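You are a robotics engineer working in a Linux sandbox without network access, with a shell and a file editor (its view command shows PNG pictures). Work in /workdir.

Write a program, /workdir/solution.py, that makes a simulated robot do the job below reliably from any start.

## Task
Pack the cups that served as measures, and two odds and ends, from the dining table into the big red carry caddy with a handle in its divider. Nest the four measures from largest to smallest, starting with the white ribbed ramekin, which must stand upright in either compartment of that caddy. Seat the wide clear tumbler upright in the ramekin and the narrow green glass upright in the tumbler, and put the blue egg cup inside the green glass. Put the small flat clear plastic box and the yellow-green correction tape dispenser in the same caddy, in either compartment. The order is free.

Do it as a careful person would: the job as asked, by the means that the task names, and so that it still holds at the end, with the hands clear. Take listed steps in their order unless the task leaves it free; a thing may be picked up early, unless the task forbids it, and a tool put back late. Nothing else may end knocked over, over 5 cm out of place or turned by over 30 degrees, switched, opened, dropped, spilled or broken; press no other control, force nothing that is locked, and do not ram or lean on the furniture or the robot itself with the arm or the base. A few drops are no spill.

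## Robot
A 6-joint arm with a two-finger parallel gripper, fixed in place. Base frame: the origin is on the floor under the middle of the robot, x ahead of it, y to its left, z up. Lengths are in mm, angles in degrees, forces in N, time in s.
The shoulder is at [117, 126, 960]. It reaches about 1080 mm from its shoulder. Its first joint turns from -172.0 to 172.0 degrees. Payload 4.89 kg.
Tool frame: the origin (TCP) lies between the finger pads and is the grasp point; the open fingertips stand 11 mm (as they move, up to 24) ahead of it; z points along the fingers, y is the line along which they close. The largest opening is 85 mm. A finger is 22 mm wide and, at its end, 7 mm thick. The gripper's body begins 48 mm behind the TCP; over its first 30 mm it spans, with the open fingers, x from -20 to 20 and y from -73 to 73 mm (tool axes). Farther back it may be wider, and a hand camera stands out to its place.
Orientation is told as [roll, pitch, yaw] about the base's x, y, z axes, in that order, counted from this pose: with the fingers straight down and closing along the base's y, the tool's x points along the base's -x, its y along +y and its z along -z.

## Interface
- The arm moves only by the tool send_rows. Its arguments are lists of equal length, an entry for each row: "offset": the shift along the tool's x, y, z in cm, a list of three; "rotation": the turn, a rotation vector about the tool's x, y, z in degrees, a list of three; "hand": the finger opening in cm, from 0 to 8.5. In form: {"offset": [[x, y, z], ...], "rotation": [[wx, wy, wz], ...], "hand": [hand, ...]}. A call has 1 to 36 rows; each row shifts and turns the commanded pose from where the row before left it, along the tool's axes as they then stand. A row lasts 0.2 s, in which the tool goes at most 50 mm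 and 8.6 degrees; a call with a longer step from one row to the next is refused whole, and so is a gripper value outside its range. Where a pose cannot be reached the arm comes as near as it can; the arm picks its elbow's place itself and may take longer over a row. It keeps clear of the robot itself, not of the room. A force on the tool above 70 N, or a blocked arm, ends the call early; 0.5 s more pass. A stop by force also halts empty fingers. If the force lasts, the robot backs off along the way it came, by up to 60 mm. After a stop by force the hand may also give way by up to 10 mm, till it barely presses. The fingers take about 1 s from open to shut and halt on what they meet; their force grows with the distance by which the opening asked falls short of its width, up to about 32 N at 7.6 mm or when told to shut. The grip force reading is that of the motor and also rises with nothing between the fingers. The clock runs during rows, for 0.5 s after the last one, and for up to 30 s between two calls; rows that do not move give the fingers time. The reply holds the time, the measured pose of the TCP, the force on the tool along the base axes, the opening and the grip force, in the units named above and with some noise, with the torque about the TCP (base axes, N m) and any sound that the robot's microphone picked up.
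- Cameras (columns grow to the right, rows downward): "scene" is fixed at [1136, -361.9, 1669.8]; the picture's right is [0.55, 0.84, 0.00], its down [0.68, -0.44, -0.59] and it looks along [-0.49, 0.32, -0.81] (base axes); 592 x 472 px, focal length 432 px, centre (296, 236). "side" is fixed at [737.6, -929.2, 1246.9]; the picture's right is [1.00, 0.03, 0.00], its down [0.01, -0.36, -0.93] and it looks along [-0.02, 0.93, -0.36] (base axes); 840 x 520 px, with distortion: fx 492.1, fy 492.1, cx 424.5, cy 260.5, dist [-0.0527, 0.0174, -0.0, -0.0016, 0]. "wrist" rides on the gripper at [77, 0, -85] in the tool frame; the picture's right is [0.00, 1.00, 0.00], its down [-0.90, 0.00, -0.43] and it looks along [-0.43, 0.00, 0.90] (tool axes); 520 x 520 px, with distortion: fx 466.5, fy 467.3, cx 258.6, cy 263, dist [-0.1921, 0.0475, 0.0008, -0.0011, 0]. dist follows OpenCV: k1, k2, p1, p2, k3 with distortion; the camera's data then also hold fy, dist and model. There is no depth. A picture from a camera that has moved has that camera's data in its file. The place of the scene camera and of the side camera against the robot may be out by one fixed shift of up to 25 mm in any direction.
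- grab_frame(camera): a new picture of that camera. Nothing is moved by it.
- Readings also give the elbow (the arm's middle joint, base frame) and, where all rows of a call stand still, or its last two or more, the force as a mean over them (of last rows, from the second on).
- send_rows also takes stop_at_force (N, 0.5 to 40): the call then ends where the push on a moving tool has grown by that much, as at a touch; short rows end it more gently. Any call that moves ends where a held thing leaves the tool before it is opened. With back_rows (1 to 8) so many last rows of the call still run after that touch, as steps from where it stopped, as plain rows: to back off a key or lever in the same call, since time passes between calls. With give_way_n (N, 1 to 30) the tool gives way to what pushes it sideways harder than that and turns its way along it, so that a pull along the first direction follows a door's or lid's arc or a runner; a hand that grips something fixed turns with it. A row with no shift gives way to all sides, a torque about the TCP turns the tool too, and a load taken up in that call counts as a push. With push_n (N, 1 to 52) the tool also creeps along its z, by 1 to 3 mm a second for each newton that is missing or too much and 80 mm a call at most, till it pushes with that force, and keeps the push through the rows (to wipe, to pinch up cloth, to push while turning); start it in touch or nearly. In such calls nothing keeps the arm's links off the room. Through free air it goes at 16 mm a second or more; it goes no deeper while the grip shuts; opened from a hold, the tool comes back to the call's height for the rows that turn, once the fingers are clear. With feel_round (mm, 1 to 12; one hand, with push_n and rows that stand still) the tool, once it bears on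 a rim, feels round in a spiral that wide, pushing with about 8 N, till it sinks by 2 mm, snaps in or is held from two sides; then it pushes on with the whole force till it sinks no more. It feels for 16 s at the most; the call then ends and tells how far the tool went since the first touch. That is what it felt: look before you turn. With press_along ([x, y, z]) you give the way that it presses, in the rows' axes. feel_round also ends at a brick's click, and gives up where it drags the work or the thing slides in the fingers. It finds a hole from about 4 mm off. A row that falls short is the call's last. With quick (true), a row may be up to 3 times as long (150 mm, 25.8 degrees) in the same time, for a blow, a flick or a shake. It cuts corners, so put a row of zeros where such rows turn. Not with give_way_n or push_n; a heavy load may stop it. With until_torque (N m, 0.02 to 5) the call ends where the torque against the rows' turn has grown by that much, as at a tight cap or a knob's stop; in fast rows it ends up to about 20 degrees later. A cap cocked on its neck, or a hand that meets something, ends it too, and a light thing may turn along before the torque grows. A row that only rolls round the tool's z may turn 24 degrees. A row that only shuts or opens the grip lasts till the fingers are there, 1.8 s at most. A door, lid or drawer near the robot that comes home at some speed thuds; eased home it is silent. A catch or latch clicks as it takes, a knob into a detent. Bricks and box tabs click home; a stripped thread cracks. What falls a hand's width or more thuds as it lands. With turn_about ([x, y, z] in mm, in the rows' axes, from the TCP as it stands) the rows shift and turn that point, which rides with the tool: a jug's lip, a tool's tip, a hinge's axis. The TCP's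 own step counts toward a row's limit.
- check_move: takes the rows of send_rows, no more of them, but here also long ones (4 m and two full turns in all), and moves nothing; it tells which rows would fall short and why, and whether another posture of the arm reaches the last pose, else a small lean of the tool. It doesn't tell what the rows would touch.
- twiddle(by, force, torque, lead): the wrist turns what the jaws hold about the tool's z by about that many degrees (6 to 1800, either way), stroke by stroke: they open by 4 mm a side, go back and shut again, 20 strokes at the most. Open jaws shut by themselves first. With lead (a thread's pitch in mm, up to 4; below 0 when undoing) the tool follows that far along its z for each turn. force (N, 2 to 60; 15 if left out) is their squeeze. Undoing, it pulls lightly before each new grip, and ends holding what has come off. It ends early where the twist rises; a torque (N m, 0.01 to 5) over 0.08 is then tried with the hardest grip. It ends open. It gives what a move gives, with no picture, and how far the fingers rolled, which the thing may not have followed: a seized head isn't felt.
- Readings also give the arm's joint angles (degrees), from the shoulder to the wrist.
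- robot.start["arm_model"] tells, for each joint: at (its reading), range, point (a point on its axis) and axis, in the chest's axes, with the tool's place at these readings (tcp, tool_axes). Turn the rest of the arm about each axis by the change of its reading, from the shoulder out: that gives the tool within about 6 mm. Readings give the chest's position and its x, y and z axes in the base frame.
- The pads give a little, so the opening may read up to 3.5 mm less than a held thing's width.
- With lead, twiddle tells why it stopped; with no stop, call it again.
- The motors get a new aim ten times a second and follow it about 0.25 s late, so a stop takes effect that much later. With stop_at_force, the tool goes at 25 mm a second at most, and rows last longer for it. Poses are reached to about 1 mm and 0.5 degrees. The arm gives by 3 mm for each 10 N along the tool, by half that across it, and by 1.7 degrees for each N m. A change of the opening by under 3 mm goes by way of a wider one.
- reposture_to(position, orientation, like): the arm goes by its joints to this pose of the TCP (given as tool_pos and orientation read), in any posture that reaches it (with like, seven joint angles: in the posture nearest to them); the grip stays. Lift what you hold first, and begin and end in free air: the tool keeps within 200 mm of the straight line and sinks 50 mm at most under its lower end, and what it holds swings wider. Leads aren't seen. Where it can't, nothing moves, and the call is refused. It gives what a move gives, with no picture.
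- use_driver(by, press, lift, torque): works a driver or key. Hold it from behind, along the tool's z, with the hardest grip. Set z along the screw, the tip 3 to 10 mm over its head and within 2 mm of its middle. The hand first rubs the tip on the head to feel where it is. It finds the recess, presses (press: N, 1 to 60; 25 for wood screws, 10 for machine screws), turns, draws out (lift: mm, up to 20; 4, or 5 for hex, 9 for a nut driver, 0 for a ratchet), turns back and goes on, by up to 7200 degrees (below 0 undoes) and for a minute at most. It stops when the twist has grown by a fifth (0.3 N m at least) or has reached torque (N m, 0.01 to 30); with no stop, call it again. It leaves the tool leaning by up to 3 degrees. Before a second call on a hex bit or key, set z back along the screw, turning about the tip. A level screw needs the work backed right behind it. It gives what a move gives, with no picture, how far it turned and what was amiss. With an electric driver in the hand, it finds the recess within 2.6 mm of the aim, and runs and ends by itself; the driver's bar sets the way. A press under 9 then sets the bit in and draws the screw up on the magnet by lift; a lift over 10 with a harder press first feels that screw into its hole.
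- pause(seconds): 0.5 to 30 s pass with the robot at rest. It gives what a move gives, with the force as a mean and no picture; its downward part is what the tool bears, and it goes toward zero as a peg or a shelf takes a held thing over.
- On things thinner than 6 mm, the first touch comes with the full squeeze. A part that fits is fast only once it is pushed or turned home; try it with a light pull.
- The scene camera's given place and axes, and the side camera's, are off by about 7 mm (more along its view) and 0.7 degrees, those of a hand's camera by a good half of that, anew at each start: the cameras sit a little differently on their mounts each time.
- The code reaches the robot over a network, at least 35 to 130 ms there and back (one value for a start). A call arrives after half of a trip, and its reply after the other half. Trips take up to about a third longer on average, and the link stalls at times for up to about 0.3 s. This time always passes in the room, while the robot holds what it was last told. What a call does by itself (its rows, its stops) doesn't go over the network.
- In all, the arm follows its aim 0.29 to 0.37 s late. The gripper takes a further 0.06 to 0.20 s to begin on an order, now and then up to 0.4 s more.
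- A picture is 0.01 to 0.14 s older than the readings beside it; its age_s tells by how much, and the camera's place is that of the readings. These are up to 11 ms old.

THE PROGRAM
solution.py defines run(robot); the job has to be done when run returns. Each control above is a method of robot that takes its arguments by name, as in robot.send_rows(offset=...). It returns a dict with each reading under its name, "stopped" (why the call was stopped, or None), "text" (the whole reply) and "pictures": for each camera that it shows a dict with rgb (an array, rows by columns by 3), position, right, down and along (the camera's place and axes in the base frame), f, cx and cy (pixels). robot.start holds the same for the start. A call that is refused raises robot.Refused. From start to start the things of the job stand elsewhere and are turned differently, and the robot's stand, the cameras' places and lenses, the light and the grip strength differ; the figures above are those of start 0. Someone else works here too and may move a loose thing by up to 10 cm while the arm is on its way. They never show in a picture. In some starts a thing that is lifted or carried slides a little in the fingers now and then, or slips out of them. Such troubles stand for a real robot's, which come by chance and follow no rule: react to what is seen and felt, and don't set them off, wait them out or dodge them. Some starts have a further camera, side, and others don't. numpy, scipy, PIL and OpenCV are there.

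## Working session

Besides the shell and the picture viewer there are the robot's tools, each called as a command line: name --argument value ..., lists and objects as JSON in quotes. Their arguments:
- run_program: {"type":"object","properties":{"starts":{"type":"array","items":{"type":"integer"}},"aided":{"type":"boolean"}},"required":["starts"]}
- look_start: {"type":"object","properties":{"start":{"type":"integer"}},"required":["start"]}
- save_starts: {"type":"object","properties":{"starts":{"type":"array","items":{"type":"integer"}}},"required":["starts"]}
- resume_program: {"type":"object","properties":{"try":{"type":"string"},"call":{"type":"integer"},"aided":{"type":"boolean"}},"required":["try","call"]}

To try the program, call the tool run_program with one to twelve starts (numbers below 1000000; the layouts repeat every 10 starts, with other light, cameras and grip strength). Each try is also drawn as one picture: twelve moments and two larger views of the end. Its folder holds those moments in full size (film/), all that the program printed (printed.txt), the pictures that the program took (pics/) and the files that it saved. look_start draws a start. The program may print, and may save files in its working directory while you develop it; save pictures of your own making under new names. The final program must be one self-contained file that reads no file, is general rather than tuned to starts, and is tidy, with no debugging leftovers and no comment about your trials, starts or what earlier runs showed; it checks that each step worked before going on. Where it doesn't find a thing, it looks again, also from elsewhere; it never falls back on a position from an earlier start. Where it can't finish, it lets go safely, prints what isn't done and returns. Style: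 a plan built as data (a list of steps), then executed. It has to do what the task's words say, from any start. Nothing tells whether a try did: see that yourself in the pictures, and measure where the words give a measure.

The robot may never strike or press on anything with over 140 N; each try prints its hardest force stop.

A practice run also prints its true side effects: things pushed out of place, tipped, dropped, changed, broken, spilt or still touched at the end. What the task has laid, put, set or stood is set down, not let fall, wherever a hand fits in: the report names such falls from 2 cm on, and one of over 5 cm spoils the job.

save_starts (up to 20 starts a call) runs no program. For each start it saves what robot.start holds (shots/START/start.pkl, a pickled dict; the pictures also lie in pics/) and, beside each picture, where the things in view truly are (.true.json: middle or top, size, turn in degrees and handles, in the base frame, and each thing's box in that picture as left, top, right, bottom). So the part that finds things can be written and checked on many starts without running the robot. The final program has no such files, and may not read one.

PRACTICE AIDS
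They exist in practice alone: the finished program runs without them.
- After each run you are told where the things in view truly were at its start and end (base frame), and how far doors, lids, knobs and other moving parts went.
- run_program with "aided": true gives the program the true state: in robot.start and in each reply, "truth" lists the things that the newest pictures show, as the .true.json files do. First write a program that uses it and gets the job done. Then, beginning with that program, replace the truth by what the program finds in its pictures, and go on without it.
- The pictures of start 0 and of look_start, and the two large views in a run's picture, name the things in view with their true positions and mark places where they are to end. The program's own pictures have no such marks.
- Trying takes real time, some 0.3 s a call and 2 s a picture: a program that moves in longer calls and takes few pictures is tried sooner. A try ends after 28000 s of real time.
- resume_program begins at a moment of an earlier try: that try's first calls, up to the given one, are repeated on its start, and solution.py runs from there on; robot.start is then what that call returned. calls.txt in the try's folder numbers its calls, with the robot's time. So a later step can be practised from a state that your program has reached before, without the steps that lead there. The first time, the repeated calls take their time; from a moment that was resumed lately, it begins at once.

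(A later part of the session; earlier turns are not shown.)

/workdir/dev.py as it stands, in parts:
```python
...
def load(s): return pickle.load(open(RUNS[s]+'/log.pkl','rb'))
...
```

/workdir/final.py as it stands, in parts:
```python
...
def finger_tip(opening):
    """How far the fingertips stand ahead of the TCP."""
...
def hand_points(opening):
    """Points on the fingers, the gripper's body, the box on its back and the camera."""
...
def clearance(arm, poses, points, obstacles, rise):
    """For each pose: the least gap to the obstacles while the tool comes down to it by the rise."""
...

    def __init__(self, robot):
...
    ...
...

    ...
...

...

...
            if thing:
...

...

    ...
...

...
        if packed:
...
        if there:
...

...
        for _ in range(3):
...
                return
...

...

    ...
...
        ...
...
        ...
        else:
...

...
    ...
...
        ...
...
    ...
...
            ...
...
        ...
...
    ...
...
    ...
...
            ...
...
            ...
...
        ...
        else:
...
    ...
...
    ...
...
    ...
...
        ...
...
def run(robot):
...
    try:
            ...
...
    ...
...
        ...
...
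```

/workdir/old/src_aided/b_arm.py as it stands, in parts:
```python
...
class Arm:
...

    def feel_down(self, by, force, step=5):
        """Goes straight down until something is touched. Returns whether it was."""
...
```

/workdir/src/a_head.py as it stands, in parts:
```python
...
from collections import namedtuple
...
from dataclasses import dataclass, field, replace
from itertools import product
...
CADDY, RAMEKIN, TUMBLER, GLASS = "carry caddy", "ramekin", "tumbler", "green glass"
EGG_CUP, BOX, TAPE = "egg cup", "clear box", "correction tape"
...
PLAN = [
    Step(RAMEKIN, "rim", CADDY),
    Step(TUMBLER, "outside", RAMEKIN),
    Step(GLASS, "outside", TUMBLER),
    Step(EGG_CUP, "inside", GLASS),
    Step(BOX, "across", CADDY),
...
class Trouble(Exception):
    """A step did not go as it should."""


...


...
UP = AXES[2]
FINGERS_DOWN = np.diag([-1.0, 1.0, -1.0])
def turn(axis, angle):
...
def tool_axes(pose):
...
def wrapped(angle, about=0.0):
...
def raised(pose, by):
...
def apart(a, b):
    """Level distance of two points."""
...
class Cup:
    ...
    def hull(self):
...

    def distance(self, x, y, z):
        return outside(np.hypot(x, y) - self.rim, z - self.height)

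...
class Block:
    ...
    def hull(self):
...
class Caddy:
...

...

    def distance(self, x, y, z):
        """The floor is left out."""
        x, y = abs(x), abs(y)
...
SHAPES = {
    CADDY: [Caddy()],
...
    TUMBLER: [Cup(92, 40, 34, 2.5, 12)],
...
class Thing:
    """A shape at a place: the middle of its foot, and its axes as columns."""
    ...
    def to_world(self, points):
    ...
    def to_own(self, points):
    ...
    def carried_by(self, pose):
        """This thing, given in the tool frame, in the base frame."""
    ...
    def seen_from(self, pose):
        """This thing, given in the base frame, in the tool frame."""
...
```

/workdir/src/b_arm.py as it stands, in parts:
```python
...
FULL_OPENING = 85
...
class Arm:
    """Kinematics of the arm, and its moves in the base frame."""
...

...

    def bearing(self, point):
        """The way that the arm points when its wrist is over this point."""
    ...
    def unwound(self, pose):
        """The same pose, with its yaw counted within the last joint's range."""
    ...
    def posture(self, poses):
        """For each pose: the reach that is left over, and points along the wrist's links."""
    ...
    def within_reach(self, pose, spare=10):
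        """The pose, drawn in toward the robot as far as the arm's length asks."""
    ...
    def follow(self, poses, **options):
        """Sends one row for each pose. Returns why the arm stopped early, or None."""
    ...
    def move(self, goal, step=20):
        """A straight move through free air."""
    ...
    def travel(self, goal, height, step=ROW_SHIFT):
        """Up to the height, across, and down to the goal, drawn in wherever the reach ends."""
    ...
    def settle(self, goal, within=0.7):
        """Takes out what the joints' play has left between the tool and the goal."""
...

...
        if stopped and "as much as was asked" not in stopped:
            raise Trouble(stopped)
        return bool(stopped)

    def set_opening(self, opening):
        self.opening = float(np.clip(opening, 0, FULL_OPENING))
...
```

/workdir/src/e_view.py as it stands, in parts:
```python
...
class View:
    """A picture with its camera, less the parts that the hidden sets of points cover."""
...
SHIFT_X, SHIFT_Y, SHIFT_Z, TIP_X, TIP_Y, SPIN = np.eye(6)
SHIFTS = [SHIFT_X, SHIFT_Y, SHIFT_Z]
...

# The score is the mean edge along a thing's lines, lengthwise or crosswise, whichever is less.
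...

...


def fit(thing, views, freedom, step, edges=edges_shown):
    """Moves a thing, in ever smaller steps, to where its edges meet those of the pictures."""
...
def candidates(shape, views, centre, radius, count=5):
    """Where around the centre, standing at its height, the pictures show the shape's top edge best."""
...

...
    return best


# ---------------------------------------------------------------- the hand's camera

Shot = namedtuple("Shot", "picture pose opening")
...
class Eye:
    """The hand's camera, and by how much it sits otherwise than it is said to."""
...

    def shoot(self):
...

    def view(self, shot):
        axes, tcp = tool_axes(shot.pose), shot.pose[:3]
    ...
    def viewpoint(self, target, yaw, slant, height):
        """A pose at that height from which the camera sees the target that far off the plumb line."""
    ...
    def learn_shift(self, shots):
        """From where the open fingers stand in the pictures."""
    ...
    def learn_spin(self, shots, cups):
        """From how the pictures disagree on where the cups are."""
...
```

```bash
cd /workdir; python3 - <<'EOF'
s=open('src/b_arm.py').read()
a=s.index("    def feel_down("); b=s.index("    def set_opening")
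s=s[:a]+'''    def feel_to(self, goal, force, step=5):
        """A slow straight move that ends where something is touched. Returns whether it was."""
        stopped = self.follow(self.line(self.pose, self.unwound(goal), step), stop_at_force=force)
        if stopped and "as much as was asked" not in stopped:
            raise Trouble(stopped)
        return bool(stopped)

'''+s[b:]
open('src/b_arm.py','w').write(s)
s=open('src/e_view.py').read()
s=s.replace('''    if not isinstance(thing.shape, Cup):
        freedom = freedom + [SPIN] * (edges is edges_shown)
''','')
s=s.replace('''def fit(thing, views, freedom''','''def on_the_level(shape):
    """The ways in which a thing can be moved while it stands."""
    return [SHIFT_X, SHIFT_Y] if isinstance(shape, Cup) else [SHIFT_X, SHIFT_Y, SPIN]


def fit(thing, views, freedom''')
s=s.replace('''SHIFTS = [SHIFT_X, SHIFT_Y, SHIFT_Z]
''','''SHIFTS = [SHIFT_X, SHIFT_Y, SHIFT_Z]
CLEARLY, FAINTLY = 0.38, 0.25  # scores
''')
s=s.replace('''# ---------------------------------------------------------------- the hand's camera
''','''def search(shapes, views, centre, radius, others=()):
    """The thing of one of these shapes that shows best around the centre, apart from the others."""
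    best_score, best = CLEARLY, None
    for shape in shapes:
        for guess in candidates(shape, views, centre, radius):
            thing = fit(guess, views, on_the_level(shape), 3)
            score, shown, colour = match(thing, views)
            alone = all(other.distance(thing.foot + 10 * UP) > 5 for other in others)
            if score > best_score and shown > min(1.7, 0.7 * len(views)) and colour >= 1 and alone:
                best_score, best = score, thing
    return best


# ---------------------------------------------------------------- the hand's camera
''')
s=s.replace('''    def shoot(self):
        picture = self.arm.robot.grab_frame(camera="wrist")["pictures"]["wrist"]
        return Shot(picture, self.arm.pose, self.arm.width)
''','''    def shoot(self):
        return Shot(self.arm.picture("wrist"), self.arm.pose, self.arm.width)
''')
open('src/e_view.py','w').write(s)
s=open('src/b_arm.py').read()
s=s.replace('''    def bearing(self, point):''','''    def picture(self, camera):
        self.reading = self.robot.grab_frame(camera=camera)
        return self.reading["pictures"][camera]

    def bearing(self, point):''')
open('src/b_arm.py','w').write(s)
EOF
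cat > src/d_grasp.py <<'EOF'
# ---------------------------------------------------------------- grasps

# Where the tool goes, its openings to come in with, to hold with and to let go with, the width
# that it reads while it holds, and the thing in the tool frame.
Grasp = namedtuple("Grasp", "pose approach hold release width held")

# Where a thing may be set down: the feet and tool yaws to choose from, the things to keep clear
# of, and how far above the foot lies the rim that it has to pass.
Berth = namedtuple("Berth", "feet yaws obstacles depth")

PAD_DEPTH = {"rim": 26, "outside": 27, "inside": 15, "across": 33}  # fingertips under the top
INSIDE_SPREAD = 19  # spread much harder, the fingertips fold in
HOVER = 45
GOOD_GAP, GOOD_REACH, LEAST_GAP = 12, 30, 2


def grasp_families(thing, grip, bearing):
    """Ways to take a thing. The poses of one family all hold it alike."""
    shape, top = thing.shape, thing.foot + thing.shape.height * UP
    yaws = bearing + np.arange(-150, 151, 15)

    def family(angles, anchors, approach, hold, release, width):
        poses = np.c_[np.broadcast_to(anchors, (len(angles), 3)), angles]
        axes = tool_axes(poses)
        poses[:, :3] -= axes[:, :, 2] * (finger_tip(width) - PAD_DEPTH[grip])
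        hand = np.vstack([hand_points(approach), hand_points(width)])
        lowest = (axes[:, 2] @ hand.T).min(axis=1) + poses[:, 2]
        poses[:, 2] += np.maximum(thing.foot[2] + 5 - lowest, 0)
        held = Thing(shape, thing.foot, turn("z", poses[0, 5])).seen_from(poses[0])
        if grip == "across":  # the closing pads turn a block flat against them
            middle, axes = held.middle * [1, 0, 1], tool_axes([0, 0, 0, 0, poses[0, 4], 0]).T
            held = Thing(shape, middle - axes[:, 2] * shape.height / 2, axes)
        return Grasp(poses, approach, hold, release, width, held)

    if grip == "rim":
        lean = np.degrees(np.arctan2(shape.rim - shape.foot, shape.height))
        across = turn("z", yaws)[:, :, 1] * (shape.rim - shape.wall / 2)
        return [family([(side * lean, pitch, yaw) for yaw in yaws], top - side * across, 30, 0, 20, shape.wall + 1)
                for side in (1, -1) for pitch in (0, -5, -10)]
    if grip == "outside":
        width = 2 * shape.rim - 1
        return [family([(0, pitch, yaw) for yaw in yaws], top, FULL_OPENING, 0, min(width + 12, FULL_OPENING), width)
                for pitch in range(0, -41, -5)]
    if grip == "inside":
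        return [family([(0, 0, yaw) for yaw in yaws], top, 3, INSIDE_SPREAD, 3, INSIDE_SPREAD)]
    families = []
    for flip, pitch, roll in product((0, 180), range(-40, 41, 5), range(-36, 37, 6)):
        room = 20 + shape.height * np.sin(np.radians(abs(roll)))
        angles = [(roll, pitch, thing.yaw + flip)]
        anchor = top - (UP + tool_axes([0, 0, 0, *angles[0]])[:, 2]) * shape.height / 2
        families.append(family(angles, anchor, min(shape.width + room, FULL_OPENING), 0, shape.width + 12, shape.width))
    return families


def upright_poses(held, feet, yaws):
    """Tool poses that stand the held thing upright at each of the feet, with each of the yaws."""
    x, y, z = FINGERS_DOWN @ held.axes[:, 2]
    roll, pitch = np.degrees([np.arctan2(y, z), -np.arcsin(x)])
    poses = np.array([[*foot, roll, pitch, yaw] for foot in feet for yaw in yaws])
    poses[:, :3] -= tool_axes(poses) @ held.foot
    return poses


def merits(arm, poses, points, obstacles, rise=0):
    """How good each pose is, from its gap to the obstacles and its spare reach. Below 0 is unfit."""
    spare = np.minimum(arm.posture(poses)[0], arm.posture(raised(poses, rise + HOVER))[0]) - 4
    merit = np.minimum(spare / GOOD_REACH, 1)
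    reached = merit > 0
    if reached.any():
        gap = clearance(arm, poses[reached], points, obstacles, rise) - LEAST_GAP
        merit[reached] = np.minimum(merit[reached], gap / GOOD_GAP)
    return merit


def best_landing(arm, grasp, berth):
    """The merit and the tool's pose of the best way to set the held thing down in the berth."""
    poses = upright_poses(grasp.held, berth.feet, berth.yaws)
    points = np.vstack([hand_points(grasp.release), grasp.held.hull()[::2]])
    merit = merits(arm, poses, points, berth.obstacles, berth.depth)
    best = np.argmax(merit + arm.posture(poses)[0] / 5000)
    return merit[best], poses[best]


def best_grasp(arm, thing, grip, obstacles, berth):
    """The most upright grasp with room around it, if possible one that fits into the berth as well."""
    bearing, options = arm.bearing(thing.foot), []
    for family in grasp_families(thing, grip, bearing):
        merit = merits(arm, family.pose, hand_points(family.approach), obstacles)
        best = np.argmax(merit - abs(wrapped(family.pose[:, 5] - bearing - 45)) / 1000)
        roll, pitch = abs(family.pose[best, 3:5])
        if merit[best] >= 0:
            options.append((merit[best] - roll / 50 - pitch / 100, family._replace(pose=family.pose[best])))
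    if not options:
        raise Trouble("the hand has no room or no reach to take it")

    def worth(option):
        landing = best_landing(arm, option[1], berth)[0]
        return option[0] + (landing if landing >= 0 else -10)

    return max(sorted(options, key=lambda option: -option[0])[:10], key=worth)[1]


EOF
cat > src/f_job.py <<'EOF'
# ---------------------------------------------------------------- the job

DINING_TABLE = 760  # the usual height, a first guess until the table is measured
SAFE, FAR = 250, 380  # heights over the table: clear of all that stands on it, and for an overview
ATTEMPTS = 6
EMPTY = 3  # with less between them, the fingers hold nothing
TOUCH, BUMP = 3, 5  # forces: to set a thing down with, and to stop at on the way
INSIDE_DROP = 35  # the knuckles meet the glass's rim when the egg cup is this far from its floor


class Packer:
    """Finds the things and carries out the steps of the plan."""

    def __init__(self, robot):
        self.arm = Arm(robot)
        self.eye = Eye(self.arm)
        self.table = DINING_TABLE
        self.things = {}  # name: the thing as last seen or left
        self.vacated = []  # places on the table from which a thing has been taken
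        self.grasp = None  # the grasp in use

    # ---- looking

    def look(self, target, yaw, slant, height):
        self.arm.opening = FULL_OPENING
        self.arm.travel(self.eye.viewpoint(target, yaw, slant, self.table + height), self.table + SAFE)
        return self.eye.shoot()

    def look_round(self, spot):
        """Three shots of a spot on the table, beginning on the side where the hand is."""
        spot, bearing = np.r_[spot[:2], self.table + 40], self.arm.bearing(spot)
        side = 1 if self.arm.pose[5] > bearing else -1
        return [self.look(spot, bearing + side * yaw, slant, FAR) for yaw, slant in ((70, 22), (0, 15), (-70, 22))]

    def views(self, shots):
        return [self.eye.view(shot) for shot in shots]

    def others(self, *names):
        return [thing for name, thing in self.things.items() if name not in names]

    def hints(self, names):
        """Where the scene camera seems to show these things. It is good for a rough place only."""
        scene = [View(self.arm.picture("scene"))]
        caddy = self.things.get(CADDY)
        centre = np.r_[caddy.foot[:2] if caddy else self.arm.base[:2] + [450, 0], self.table]
        found = [search(SHAPES[name], scene, centre, 650 if caddy else 800) for name in names]
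        return [thing.foot for thing in found if thing]

    def spots(self, name):
        """Where to look for a thing: where it was, where it seems to be, then all over the reach."""
        if name in self.things:
            yield self.things[name].foot
        yield from self.hints([name])
        ahead = self.arm.bearing(self.things[CADDY].foot) if CADDY in self.things else 0
        for offset in (0, -30, 30, -60, 60):
            yield self.arm.base + turn("z", ahead + offset)[:, 0] * 750

    def notice(self, names, shots, spot):
        """Searches the shots for these things. Returns the names of those that they show."""
        views, found = self.views(shots), {}
        for name in names:
            thing = search(SHAPES[name], views, np.r_[spot[:2], self.table], 350, [*self.others(*names), *found.values()])
            if thing:
                found[name] = thing
        self.things.update(found)
        return found.keys()

    def seek(self, name):
        """Looks at one spot after the other until the thing is found. Returns the shots that show it."""
        for spot in self.spots(name):
            shots = self.look_round(spot)
            if not self.eye.shift.any():
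                self.eye.learn_shift(shots)
            if self.notice([name], shots, spot):
                return shots
        raise Lost(f"the {name} is nowhere to be seen")

    def measure_table(self, shots, step):
        caddy = self.things[CADDY]
        self.things[CADDY] = fit(caddy, self.views(shots), on_the_level(caddy.shape) + [SHIFT_Z], step)
        self.table = self.things[CADDY].foot[2]

    def survey(self, names):
        """Finds the caddy, the table's height and the things, and learns how the camera sits."""
        hints = self.hints(names)
        shots = self.seek(CADDY)
        self.measure_table(shots, 8)
        spot = np.median(hints or [self.things[CADDY].foot], axis=0)
        shots += self.look_round(spot)
        self.eye.learn_shift(shots)
        self.notice(names, shots, spot)
        self.eye.learn_spin(shots, [thing for thing in self.things.values() if isinstance(thing.shape, Cup)])
        self.measure_table(shots, 4)
        self.notice(names, shots, spot)

    def sight(self, name):
        """Looks closely at where a thing should be. Returns whether it is there."""
        thing, caddy = self.things[name], self.things[CADDY]
        packed, yaw = caddy.shape.contains(*caddy.to_own(thing.foot)), self.arm.bearing(thing.foot)
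        if packed:  # along the compartment, so that no wall hides it
            yaw += wrapped(2 * (caddy.yaw - yaw)) / 2
        views = self.views([self.look(thing.top, yaw, slant, SAFE) for slant in (5, 22)])
        if packed:
            self.things[CADDY] = fit(caddy, views, on_the_level(caddy.shape), 1)
        seen = fit(thing, views, on_the_level(thing.shape) + [SHIFT_Z] * packed, 4)
        score, _, colour = match(seen, views)
        there = score > FAINTLY if packed else score > CLEARLY and colour >= 1
        if there:
            self.things[name] = seen
        return there

    def locate(self, name):
        for _ in range(3):
            if name in self.things and self.sight(name):
                return
            self.seek(name)
        raise Lost(f"the {name} cannot be made out from close by")

    def check_load(self):
        """Measures how the thing sits in the fingers, in which it may have slid or swung."""
        grasp, pose = self.grasp, self.arm.pose
        if self.arm.width < max(grasp.width / 2, EMPTY):
            raise Trouble("it is not in the fingers")
        views, expected = self.views([self.eye.shoot()]), grasp.held.carried_by(pose)
        forward, closing, outward = tool_axes(pose).T
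        freedom = [np.r_[forward, 0, 0, 0], np.r_[outward, 0, 0, 0], np.r_[0, 0, 0, closing]]
        fits = [fit(replace(expected, foot=expected.foot - slide * UP), views, freedom, 2) for slide in (0, 7, 14, 21)]
        seen = max(fits, key=lambda thing: match(thing, views).score)
        score, _, colour = match(seen, views)
        if score > FAINTLY and colour >= 1:
            self.grasp = grasp._replace(held=seen.seen_from(pose))
        elif grasp.hold:  # spread fingers read the same with and without a load
            raise Trouble("it is not on the fingers")

    # ---- where things belong

    def in_place(self, step):
        thing, host = self.things[step.name], self.things[step.into]
        x, y, z = host.to_own(thing.foot)
        if step.into == CADDY:
            return host.shape.contains(x, y, z) and abs(z - host.shape.floor) < 12
        return np.hypot(x, y) < host.shape.rim - thing.shape.foot and abs(z - host.shape.floor) < 10

    def berth(self, step):
        """The nest goes into the corner nearest to the robot, the odds and ends wherever there is room."""
        thing, host = self.things[step.name], self.things[step.into]
        shape, yaws = host.shape, self.things[CADDY].yaw + np.arange(0, 360, 10)
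        obstacles, floor = self.others(step.name), shape.floor + INSIDE_DROP * (step.grip == "inside")
        if step.into != CADDY:
            feet = [host.foot + floor * UP]
            obstacles = [other for other in obstacles if other is self.things[CADDY] or apart(other.foot, host.foot) > 20]
        elif isinstance(thing.shape, Cup):
            corners = host.to_world([(x, y, floor) for x in (-80, 80) for y in (-shape.lane, shape.lane)])
            feet = [min(corners, key=lambda foot: 2 * apart(foot, self.arm.base) + apart(foot, thing.foot))]
        else:
            lanes = [side * (shape.lane + offset) for side in (-1, 1) for offset in (-3, 0)]
            feet = host.to_world([(x, y, floor) for x in range(-100, 101, 20) for y in lanes])
            yaws = host.yaw + np.array([80, 90, 100, -80, -90, -100])
        return Berth(feet, yaws, obstacles, shape.height - floor)

    def stopover(self, name):
        """Free places on the table, where a thing can be set down and taken afresh."""
        return Berth(self.vacated, np.arange(0, 360, 15), self.others(name), 0)

    # ---- moving things

    def approach(self, name, grasp):
        """Brings the fingers over the thing and looks once more. Returns the grasp, set right."""
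        arm, thing = self.arm, self.things[name]
        arm.opening = grasp.approach
        arm.travel(arm.within_reach(raised(grasp.pose, self.table + SAFE - grasp.pose[2])), self.table + SAFE)
        arm.travel(raised(grasp.pose, HOVER), 0, step=25)
        views = self.views([self.eye.shoot()])
        seen = fit(thing, views, on_the_level(thing.shape), 2)
        if match(seen, views).score < CLEARLY or apart(seen.foot, thing.foot) > 5:
            raise Trouble("it is no longer where it was")
        self.things[name] = seen
        return grasp._replace(pose=grasp.pose + np.r_[seen.foot - thing.foot, 0, 0, 0])

    def pick(self, name, grasp):
        arm, caddy, foot = self.arm, self.things[CADDY], self.things[name].foot
        arm.settle(raised(grasp.pose, HOVER))
        if arm.feel_to(grasp.pose, BUMP, step=8):
            if arm.pose[2] > grasp.pose[2] + 6:
                raise Trouble("the fingers met something on their way down")
            arm.move(raised(arm.pose, 2))
        self.grasp = grasp
        arm.set_opening(grasp.hold)
        if not grasp.width / 2 < arm.width < grasp.width + 15:
            raise Trouble("the fingers did not close on it")
        arm.move(raised(arm.pose, 40), step=10)
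        arm.travel(self.carrying(arm.pose), 0, step=30)
        self.check_load()
        if not caddy.shape.contains(*caddy.to_own(foot)):
            self.vacated.append(foot)

    def carrying(self, pose):
        """The pose, raised until the held thing clears all that stands on the table."""
        return raised(pose, self.table + SAFE - self.grasp.held.carried_by(pose).foot[2])

    def carry(self, pose):
        above = self.carrying(pose)
        self.arm.travel(above, above[2], step=30)

    def put(self, name, pose, depth):
        """Lowers the held thing by touch, corrected from a last look over the rim, and lets go."""
        arm, foot = self.arm, self.grasp.held.carried_by(pose).foot
        self.carry(pose)
        for leeway in (12, 30):  # a thing that has slid since the look touches down early
            if arm.feel_to(raised(pose, depth + 30), BUMP, step=15):
                raise Trouble("something is in the way")
            self.check_load()
            pose = upright_poses(self.grasp.held, [foot], [pose[5]])[0]
            arm.settle(raised(pose, depth + 20))
            if not arm.feel_to(raised(pose, -12), TOUCH, step=4):
                raise Trouble("there is nothing to set it on")
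            if arm.pose[2] < pose[2] + leeway:
                break
            arm.move(raised(pose, depth + 35))
        else:
            raise Trouble("it does not go all the way down")
        self.things[name] = self.grasp.held.carried_by(pose)
        self.things[name].foot[2] -= INSIDE_DROP * bool(self.grasp.hold and depth)
        self.release()

    def release(self):
        self.arm.set_opening(self.grasp.release)
        self.grasp = None
        self.withdraw()

    def withdraw(self):
        """Straight up, with the fingers as they are."""
        arm = self.arm
        rise = self.table + SAFE - arm.pose[2]
        if rise > 0:
            arm.travel(raised(arm.pose, min(rise, 60)), 0, step=15)
            arm.travel(arm.pose, self.table + SAFE, step=30)

    def let_go(self):
        """After trouble: sets back what the fingers still hold, and brings the hand clear."""
        arm, grasp = self.arm, self.grasp
        if grasp and arm.width > EMPTY:
            try:
                if apart(arm.pose, grasp.pose) > 15:
                    self.carry(grasp.pose)
                arm.feel_to(raised(grasp.pose, -2), TOUCH)
            except Trouble:
                arm.feel_to(raised(arm.pose, self.table - arm.pose[2]), TOUCH)
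            if arm.width > EMPTY:
                arm.set_opening(grasp.release)
        self.grasp = None
        self.withdraw()

    def move_thing(self, step):
        """Takes a thing to its berth or, where the grasp does not fit in there, nearer on the table."""
        berth = self.berth(step)
        grasp = best_grasp(self.arm, self.things[step.name], step.grip, self.others(step.name), berth)
        self.pick(step.name, self.approach(step.name, grasp))
        merit, pose = best_landing(self.arm, self.grasp, berth)
        if merit < 0 and self.vacated:
            berth = self.stopover(step.name)
            merit, pose = best_landing(self.arm, self.grasp, berth)
        if merit < 0:
            raise Trouble("there is no room to set it down")
        self.put(step.name, pose, berth.depth)

    def carry_out(self, step):
        """Returns None once the thing is seen in its place, else what stands against it."""
        reason = "it does not stay in its place"
        for attempt in range(ATTEMPTS + 1):
            try:
                self.locate(step.name)
                if self.in_place(step):
                    return None
                if attempt < ATTEMPTS:
                    self.move_thing(step)
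            except Lost as lost:
                return str(lost)
            except Trouble as trouble:
                reason = str(trouble)
                self.let_go()
        return reason


def run(robot):
    packer = Packer(robot)
    undone = {step.name: "not begun" for step in PLAN}
    try:
        packer.survey([step.name for step in PLAN])
        for step in PLAN + PLAN:  # the second time round catches up and checks what can still be seen
            covered = any(other.into == step.name and other.name not in undone for other in PLAN)
            if step.into in undone:
                undone[step.name] = f"the {step.into} is not in its place"
            elif not covered:
                undone[step.name] = packer.carry_out(step)
                if undone[step.name] is None:
                    del undone[step.name]
    except (Trouble, robot.Refused) as trouble:
        print(f"Stopped: {trouble}")
        with suppress(Trouble, robot.Refused):
            packer.let_go()
    for step in PLAN:
        if step.name in undone:
            print(f"Not done: the {step.name} into the {step.into} ({undone[step.name]})")
EOF
python3 - <<'EOF'
s=open('src/a_head.py').read()
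s=s.replace('''    """A step did not go as it should."""
''','''    """A step did not go as it should."""


class Lost(Trouble):
    """A thing was looked for everywhere, in vain."""
''').replace("from dataclasses","from contextlib import suppress\nfrom dataclasses")
s=s.replace('''    def distance(self, x, y, z):
        """The floor is left out."""''','''    def contains(self, x, y, z):
        return bool(abs(x) < self.length / 2 - self.taper and abs(y) < self.width / 2 - self.taper and z < self.height)

    def distance(self, x, y, z):
        """The floor is left out."""''')
open('src/a_head.py','w').write(s)
EOF
cat > src/z_dev.py <<'EOF'


# ================================================================ development log
import pickle, sys, time, traceback
np.set_printoptions(linewidth=200, suppress=True, precision=1)
_TRUE={'carry caddy':CADDY,'ramekin':RAMEKIN,'tumbler':TUMBLER,'water glass':GLASS,'egg cup':EGG_CUP,'clear clip box':BOX,'correction tape':TAPE}
_run=run; _S={'truth':{},'stack':[],'pics':[],'lines':[],'arm':None,'short':[]}
def _say(*a,short=False):
    t=_S['arm'].reading['time_s'] if _S['arm'] else 0
    line=f'{t:6.1f} '+' '.join(str(x) for x in a); _S['lines'].append('  '*len(_S['stack'])+line)
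    if short: _S['short'].append(line[:150])
def _err(name,thing):
    t=_S['truth'].get(name)
    return '' if not t or thing is None else f"err{thing.middle-t['centre']} tilt{t['tilt']}"
def _wrap(cls,name,after=None):
    f=getattr(cls,name)
    def g(self,*a,**k):
        _S['stack'].append(name+(':'+str(getattr(a[0],'name',a[0])) if a and isinstance(a[0],(str,Step)) else ''))
        try:
            r=f(self,*a,**k)
            if after: after(self,r,*a)
            return r
        except Trouble as e:
            if not getattr(e,'said',0): e.said=1; _say('TROUBLE',_S['stack'][:1],_S['stack'][-1],str(e)[:90],_S['arm'].pose,_S['arm'].width,short=True)
            raise
        finally: _S['stack'].pop()
    setattr(cls,name,g)
_match=match
def match(thing,views):
    m=_match(thing,views); _S['m']=m
    if _S['stack'] and _S['stack'][-1].split(':')[0] in('sight','approach','check_load'): _say('   match',f'{m.score:.2f}/{m.shown:.1f}/c{m.colour:.1f}',thing.foot,f'tilt {thing.tilt:.1f}')
    return m
_search=search
def search(shapes,views,*a):
    t=_search(shapes,views,*a); n=[k for k,v in SHAPES.items() if v is shapes][0]
    _say('search',n,len(views),None if t is None else (t.foot,round(float(t.yaw)),t.shape.height,np.round(_match(t,views),2).tolist(),_err(n,t))); return t
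_bl=best_landing
def best_landing(arm,grasp,berth):
    r=_bl(arm,grasp,berth)
    if _S['stack'][-1].startswith('move_thing') and _S.get('picked'): _say('landing',round(r[0],2),r[1],short=r[0]<0)
    return r
def _pic(self,r,cam):
    for t in self.reading.get('truth') or []:
        if t['name'] in _TRUE: _S['truth'][_TRUE[t['name']]]=t
    _S['pics'].append(('/'.join(_S['stack'][:-1]),r,{k:v for k,v in self.reading.items() if k not in('pictures','truth')},self.reading.get('truth') or []))
    _say('pic',len(_S['pics'])-1,cam,self.pose,self.width)
_wrap(Arm,'picture',_pic)
_wrap(Arm,'feel_to',lambda s,r,g,*a:_say('feel',r,'left',s.pose-s.unwound(g)))
_wrap(Arm,'set_opening',lambda s,r,o:_say('opening',o,s.width,s.reading['finger_force']))
_wrap(Packer,'survey',lambda s,r,*a:(_say('survey table',round(s.table,1),s.eye.shift,Rotation.from_matrix(s.eye.spin).as_rotvec(degrees=True)*10,'missing',[n for n in SHAPES if n not in s.things],short=True),[_say(n,t.foot,_err(n,t)) for n,t in s.things.items()]))
_wrap(Packer,'seek',lambda s,r,n:_say('seek',n,s.things[n].foot,short=n!=CADDY))
_wrap(Packer,'sight',lambda s,r,n:_say('sight',n,r,f"{_S['m'].score:.2f}",s.things[n].foot,_err(n,s.things[n]),'caddy',s.things[CADDY].foot,_err(CADDY,s.things[CADDY]),short=not r))
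def _cl(s,r):
    n=_S['stack'][0].split(':')[1]; h=s.grasp.held; w=h.carried_by(s.arm.pose); _say('load',n,'mid',h.middle,f'tilt {w.tilt:.1f}',_err(n,w))
_wrap(Packer,'check_load',_cl)
_wrap(Packer,'approach',lambda s,r,n,g:(_S.update(picked=0),_say('grasp',r.pose,'shift',r.pose[:3]-g.pose[:3],'mid',g.held.middle,_err(n,s.things[n]))))
_wrap(Packer,'pick',lambda s,r,*a:_S.update(picked=1))
_wrap(Packer,'put',lambda s,r,*a:_S.update(picked=0))
_wrap(Packer,'let_go',lambda s,r:_S.update(picked=0)); _wrap(Packer,'move_thing')
_wrap(Packer,'carry_out',lambda s,r,st:_say('RESULT',st.name,r,short=r is not None))
_init=Packer.__init__
def _i(self,robot): _init(self,robot); _S['arm']=self.arm; _S['packer']=self
Packer.__init__=_i
def run(robot):
    for k in('truth','stack','pics','lines','short'): _S[k].clear()
    try: _run(robot)
    except Exception: _say(traceback.format_exc()); print(traceback.format_exc()[-700:])
    finally:
        _say('end',short=True); print('\n'.join(_S['short'][-12:])); open('log.txt','w').write('\n'.join(_S['lines'])+'\n')
        e=_S['packer'].eye; pickle.dump((e.shift,e.spin,_S['pics']),open('log.pkl','wb'))
EOF
cat > mk.sh <<'EOF'
#!/bin/bash
cd /workdir; cat src/[a-f]_*.py > final.py
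if [ "$1" = dev ]; then cat final.py src/z_dev.py > solution.py; else cp final.py solution.py; fi
python3 -c "import solution" && wc -l solution.py
EOF
chmod +x mk.sh; rm src/stub.py; sed -i "s#src/\[a-e\]_#src/[a-f]_#" dev2.py; ./mk.sh dev; python3 - <<'EOF'
import pickle
st=pickle.load(open('/workdir/shots/0/start.pkl','rb')); print(st.keys())
EOF
grep -n "grab" -r runs/009_start1/calls.txt | head -3; ls runs/009_start1 runs/009_start1/pics | head -20; du -sh runs; df -h /workdir | tail -1
```

```text
1186 solution.py
dict_keys(['stopped', 'text', 'time_s', 'tool_pos', 'orientation', 'wrist_force', 'wrist_torque', 'gripper_width', 'finger_force', 'joint angles', 'elbow', 'chest position', 'chest axes', 'pictures', 'arm_model'])
1:1 0.1 s grab_frame
3:3 2.0 s grab_frame
5:5 5.0 s grab_frame
runs/009_start1:
calls.txt
film
film.png
log.pkl
pics
printed.txt
solution.py

runs/009_start1/pics:
000_scene.json
000_scene.png
000_side.json
000_side.png
000_wrist.json
000_wrist.png
001_scene.json
001_scene.png
003_wrist.json
003_wrist.png
1.2G	runs
/dev/vda        252G  2.7G   79G   4% /
```

```bash
cd /workdir && ls && wc -l src/*.py && cat mk.sh && cat src/a_head.py
```

```text
cal_all.pkl
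cal_own.pkl
cal_true.pkl
dev.py
dev2.py
exp1.py
final.py
lib0.py
mk.sh
old
pics
runs
shots
show_truth.py
solution.py
src
start0
t_all.py
t_box.py
t_cad.py
t_cal.py
t_geo.py
t_near.py
t_pad.py
t_pad2.py
t_prof.py
t_scene.py
t_search.py
t_truecal.py
v
vz.py
  259 src/a_head.py
  140 src/b_arm.py
   52 src/c_room.py
  102 src/d_grasp.py
  259 src/e_view.py
  304 src/f_job.py
   70 src/z_dev.py
 1186 total
#!/bin/bash
cd /workdir; cat src/[a-f]_*.py > final.py
if [ "$1" = dev ]; then cat final.py src/z_dev.py > solution.py; else cp final.py solution.py; fi
python3 -c "import solution" && wc -l solution.py
"""Nest four measuring cups in the red carry caddy and pack two odds and ends beside them.

Lengths are in mm and angles in degrees. A pose of the tool is [x, y, z, roll, pitch, yaw].
"""
from collections import namedtuple
from contextlib import suppress
from dataclasses import dataclass, field, replace
from itertools import product

import cv2
import numpy as np
from scipy.optimize import least_squares
from scipy.spatial.transform import Rotation

# ---------------------------------------------------------------- the plan

CADDY, RAMEKIN, TUMBLER, GLASS = "carry caddy", "ramekin", "tumbler", "green glass"
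EGG_CUP, BOX, TAPE = "egg cup", "clear box", "correction tape"

Step = namedtuple("Step", "name grip into")
PLAN = [
    Step(RAMEKIN, "rim", CADDY),
    Step(TUMBLER, "outside", RAMEKIN),
    Step(GLASS, "outside", TUMBLER),
    Step(EGG_CUP, "inside", GLASS),
    Step(BOX, "across", CADDY),
    Step(TAPE, "across", CADDY),
]


class Trouble(Exception):
    """A step did not go as it should."""


class Lost(Trouble):
    """A thing was looked for everywhere, in vain."""


# ---------------------------------------------------------------- geometry

AXES = np.eye(3)
UP = AXES[2]
FINGERS_DOWN = np.diag([-1.0, 1.0, -1.0])


def turn(axis, angle):
    return Rotation.from_euler(axis, angle, degrees=True).as_matrix()


def tool_axes(pose):
    return turn("xyz", np.asarray(pose, float)[..., 3:]) @ FINGERS_DOWN


def from_tool(pose, points):
    return pose[:3] + points @ tool_axes(pose).T


def wrapped(angle, about=0.0):
    return (angle - about + 180) % 360 - 180 + about


def raised(pose, by):
    return pose + np.array([0, 0, by, 0, 0, 0])


def unit(vectors):
    return vectors / np.maximum(np.linalg.norm(vectors, axis=-1, keepdims=True), 1e-9)


def apart(a, b):
    """Level distance of two points."""
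    return np.linalg.norm(np.asarray(a)[..., :2] - np.asarray(b)[..., :2], axis=-1)


def along(corners, spacing):
    """Evenly spread points on a line of corners."""
    corners = np.asarray(corners, float)
    run = np.r_[0, np.cumsum(np.linalg.norm(np.diff(corners, axis=0), axis=1))]
    stations = np.linspace(0, run[-1], int(run[-1] / spacing) + 2)
    return np.column_stack([np.interp(stations, run, values) for values in corners.T])


def loop(length, width, corner, z):
    """A closed level line: a rectangle with round corners."""
    quarters = []
    for quarter, signs in enumerate(((1, 1), (-1, 1), (-1, -1), (1, -1))):
        angles = np.radians(90 * quarter + np.arange(0, 91, 10))
        middle = np.array([length / 2 - corner, width / 2 - corner]) * signs
        quarters.append(np.c_[middle + corner * np.c_[np.cos(angles), np.sin(angles)], 0 * angles + z])
    return np.vstack(quarters + [quarters[0][:1]])


def ring(radius, z):
    return loop(2 * radius, 2 * radius, radius, z)


def outside(*excess):
    """Signed distance from a box, given how far points lie beyond each pair of its faces."""
    excess = np.stack(np.broadcast_arrays(*excess))
    return np.linalg.norm(np.maximum(excess, 0), axis=0) + np.minimum(excess.max(axis=0), 0)


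# ---------------------------------------------------------------- the things

# A test on red, green and blue, and the least share of a thing's pixels that passes it.
Colour = namedtuple("Colour", "test share")
RED = Colour(lambda r, g, b: (r > 1.4 * g) & (r > 1.4 * b), 0.4)
WHITE = Colour(lambda r, g, b: (r < 1.2 * g) & (abs(b - g) < 0.17 * g), 0.3)
GREEN = Colour(lambda r, g, b: (g > 0.92 * r) & (b < 0.95 * g), 0.2)
BLUE = Colour(lambda r, g, b: (b > 1.35 * r) & (b > 1.15 * g), 0.03)
LIME = Colour(lambda r, g, b: (g > 0.88 * r) & (b < 0.6 * g), 0.3)
CLEAR = Colour(lambda r, g, b: r >= 0, 0.5)

# Each shape has its origin in the middle of its foot. It tells its outline from above, its sharp
# edges that show from any side, points on its hull, and how far a point is from it.


@dataclass(frozen=True)
class Cup:
    height: float
    rim: float  # outer radius at the top
    foot: float  # outer radius at the bottom
    wall: float
    floor: float  # height of the inner floor
    colour: Colour = CLEAR

    def outline(self):
        return ring(self.rim - 0.5, self.height)

    def edges(self):
        return [self.outline(), ring(self.rim - self.wall + 0.5, self.height)]

    def hull(self):
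        return np.vstack([ring(self.rim, self.height), ring(self.foot, 0)])

    def distance(self, x, y, z):
        return outside(np.hypot(x, y) - self.rim, z - self.height)


@dataclass(frozen=True)
class Block:
    length: float
    width: float
    height: float
    bevel: float
    colour: Colour = CLEAR

    def outline(self):
        return loop(self.length, self.width, self.bevel, self.height - self.bevel)

    def edges(self):
        return [self.outline()] if self.bevel < 2 else []

    def hull(self):
        inset = 2 * self.bevel
        sides = [loop(self.length, self.width, self.bevel, z) for z in (self.bevel, self.height - self.bevel)]
        faces = [loop(self.length - inset, self.width - inset, 0, z) for z in (0, self.height)]
        return np.unique(np.vstack([line[::3] for line in sides + faces]), axis=0)

    def distance(self, x, y, z):
        return outside(abs(x) - self.length / 2, abs(y) - self.width / 2, z - self.height)


@dataclass(frozen=True)
class Caddy:
    length: float = 360
    width: float = 260
    height: float = 118  # of the rim
    corner: float = 30
    taper: float = 15  # by so much the walls draw in toward the floor
    wall: float = 6
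    floor: float = 4
    divider: Block = Block(196, 11, 210, 0)  # its level top; from there it slopes down to the rim
    lane: float = 61  # from the divider's middle to the middle of a compartment
    colour: Colour = RED

    def outline(self, inset=0.5, drop=0):
        return loop(self.length - 2 * inset, self.width - 2 * inset, self.corner, self.height - drop)

    def edges(self):
        return [self.outline(), self.outline(self.wall), self.divider.outline()]

    def hull(self):
        return np.vstack([self.outline(), self.outline(self.taper, self.height)])

    def contains(self, x, y, z):
        return bool(abs(x) < self.length / 2 - self.taper and abs(y) < self.width / 2 - self.taper and z < self.height)

    def distance(self, x, y, z):
        """The floor is left out."""
        x, y = abs(x), abs(y)
        inset = np.interp(z, [0, self.height], [self.taper, 0]) + self.wall / 2
        beyond_end, beyond_side = x + inset - self.length / 2, y + inset - self.width / 2
        from_wall = outside(beyond_end + self.corner, beyond_side + self.corner) - self.corner
        wall = outside(abs(from_wall) - self.wall / 2, z - self.height)
        slope = unit(np.array([self.divider.height - self.height, (self.length - self.divider.length) / 2]))
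        over_slope = (x - self.divider.length / 2) * slope[0] + (z - self.divider.height) * slope[1]
        over_top = np.maximum.reduce([z - self.divider.height, over_slope, beyond_end])
        return np.minimum(wall, outside(y - self.divider.width / 2, over_top))


# The ways in which each thing can stand, the usual one first.
SHAPES = {
    CADDY: [Caddy()],
    RAMEKIN: [Cup(46, 45, 41, 5, 8, WHITE)],
    TUMBLER: [Cup(92, 40, 34, 2.5, 12)],
    GLASS: [Cup(130, 34, 29, 2, 8, GREEN)],
    EGG_CUP: [Cup(62, 25, 21, 3.5, 30, BLUE)],
    BOX: [Block(70, 45, 22, 1)],
    TAPE: [Block(85, 28, 45, 7, LIME), Block(85, 45, 28, 7, LIME)],
}


@dataclass(eq=False)
class Thing:
    """A shape at a place: the middle of its foot, and its axes as columns."""

    shape: object
    foot: np.ndarray
    axes: np.ndarray = field(default_factory=AXES.copy)

    @property
    def top(self):
        return self.to_world([0, 0, self.shape.height])

    @property
    def middle(self):
        return (self.foot + self.top) / 2

    @property
    def yaw(self):
        return np.degrees(np.arctan2(self.axes[1, 0], self.axes[0, 0]))

    @property
    def tilt(self):
        return np.degrees(np.arccos(min(self.axes[2, 2], 1)))

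    def to_world(self, points):
        return self.foot + np.asarray(points, float) @ self.axes.T

    def to_own(self, points):
        return (np.asarray(points, float) - self.foot) @ self.axes

    def hull(self):
        return self.to_world(self.shape.hull())

    def distance(self, points):
        return self.shape.distance(*np.moveaxis(self.to_own(points), -1, 0))

    def carried_by(self, pose):
        """This thing, given in the tool frame, in the base frame."""
        return Thing(self.shape, from_tool(pose, self.foot), tool_axes(pose) @ self.axes)

    def seen_from(self, pose):
        """This thing, given in the base frame, in the tool frame."""
        axes = tool_axes(pose)
        return Thing(self.shape, (self.foot - pose[:3]) @ axes, axes.T @ self.axes)
```

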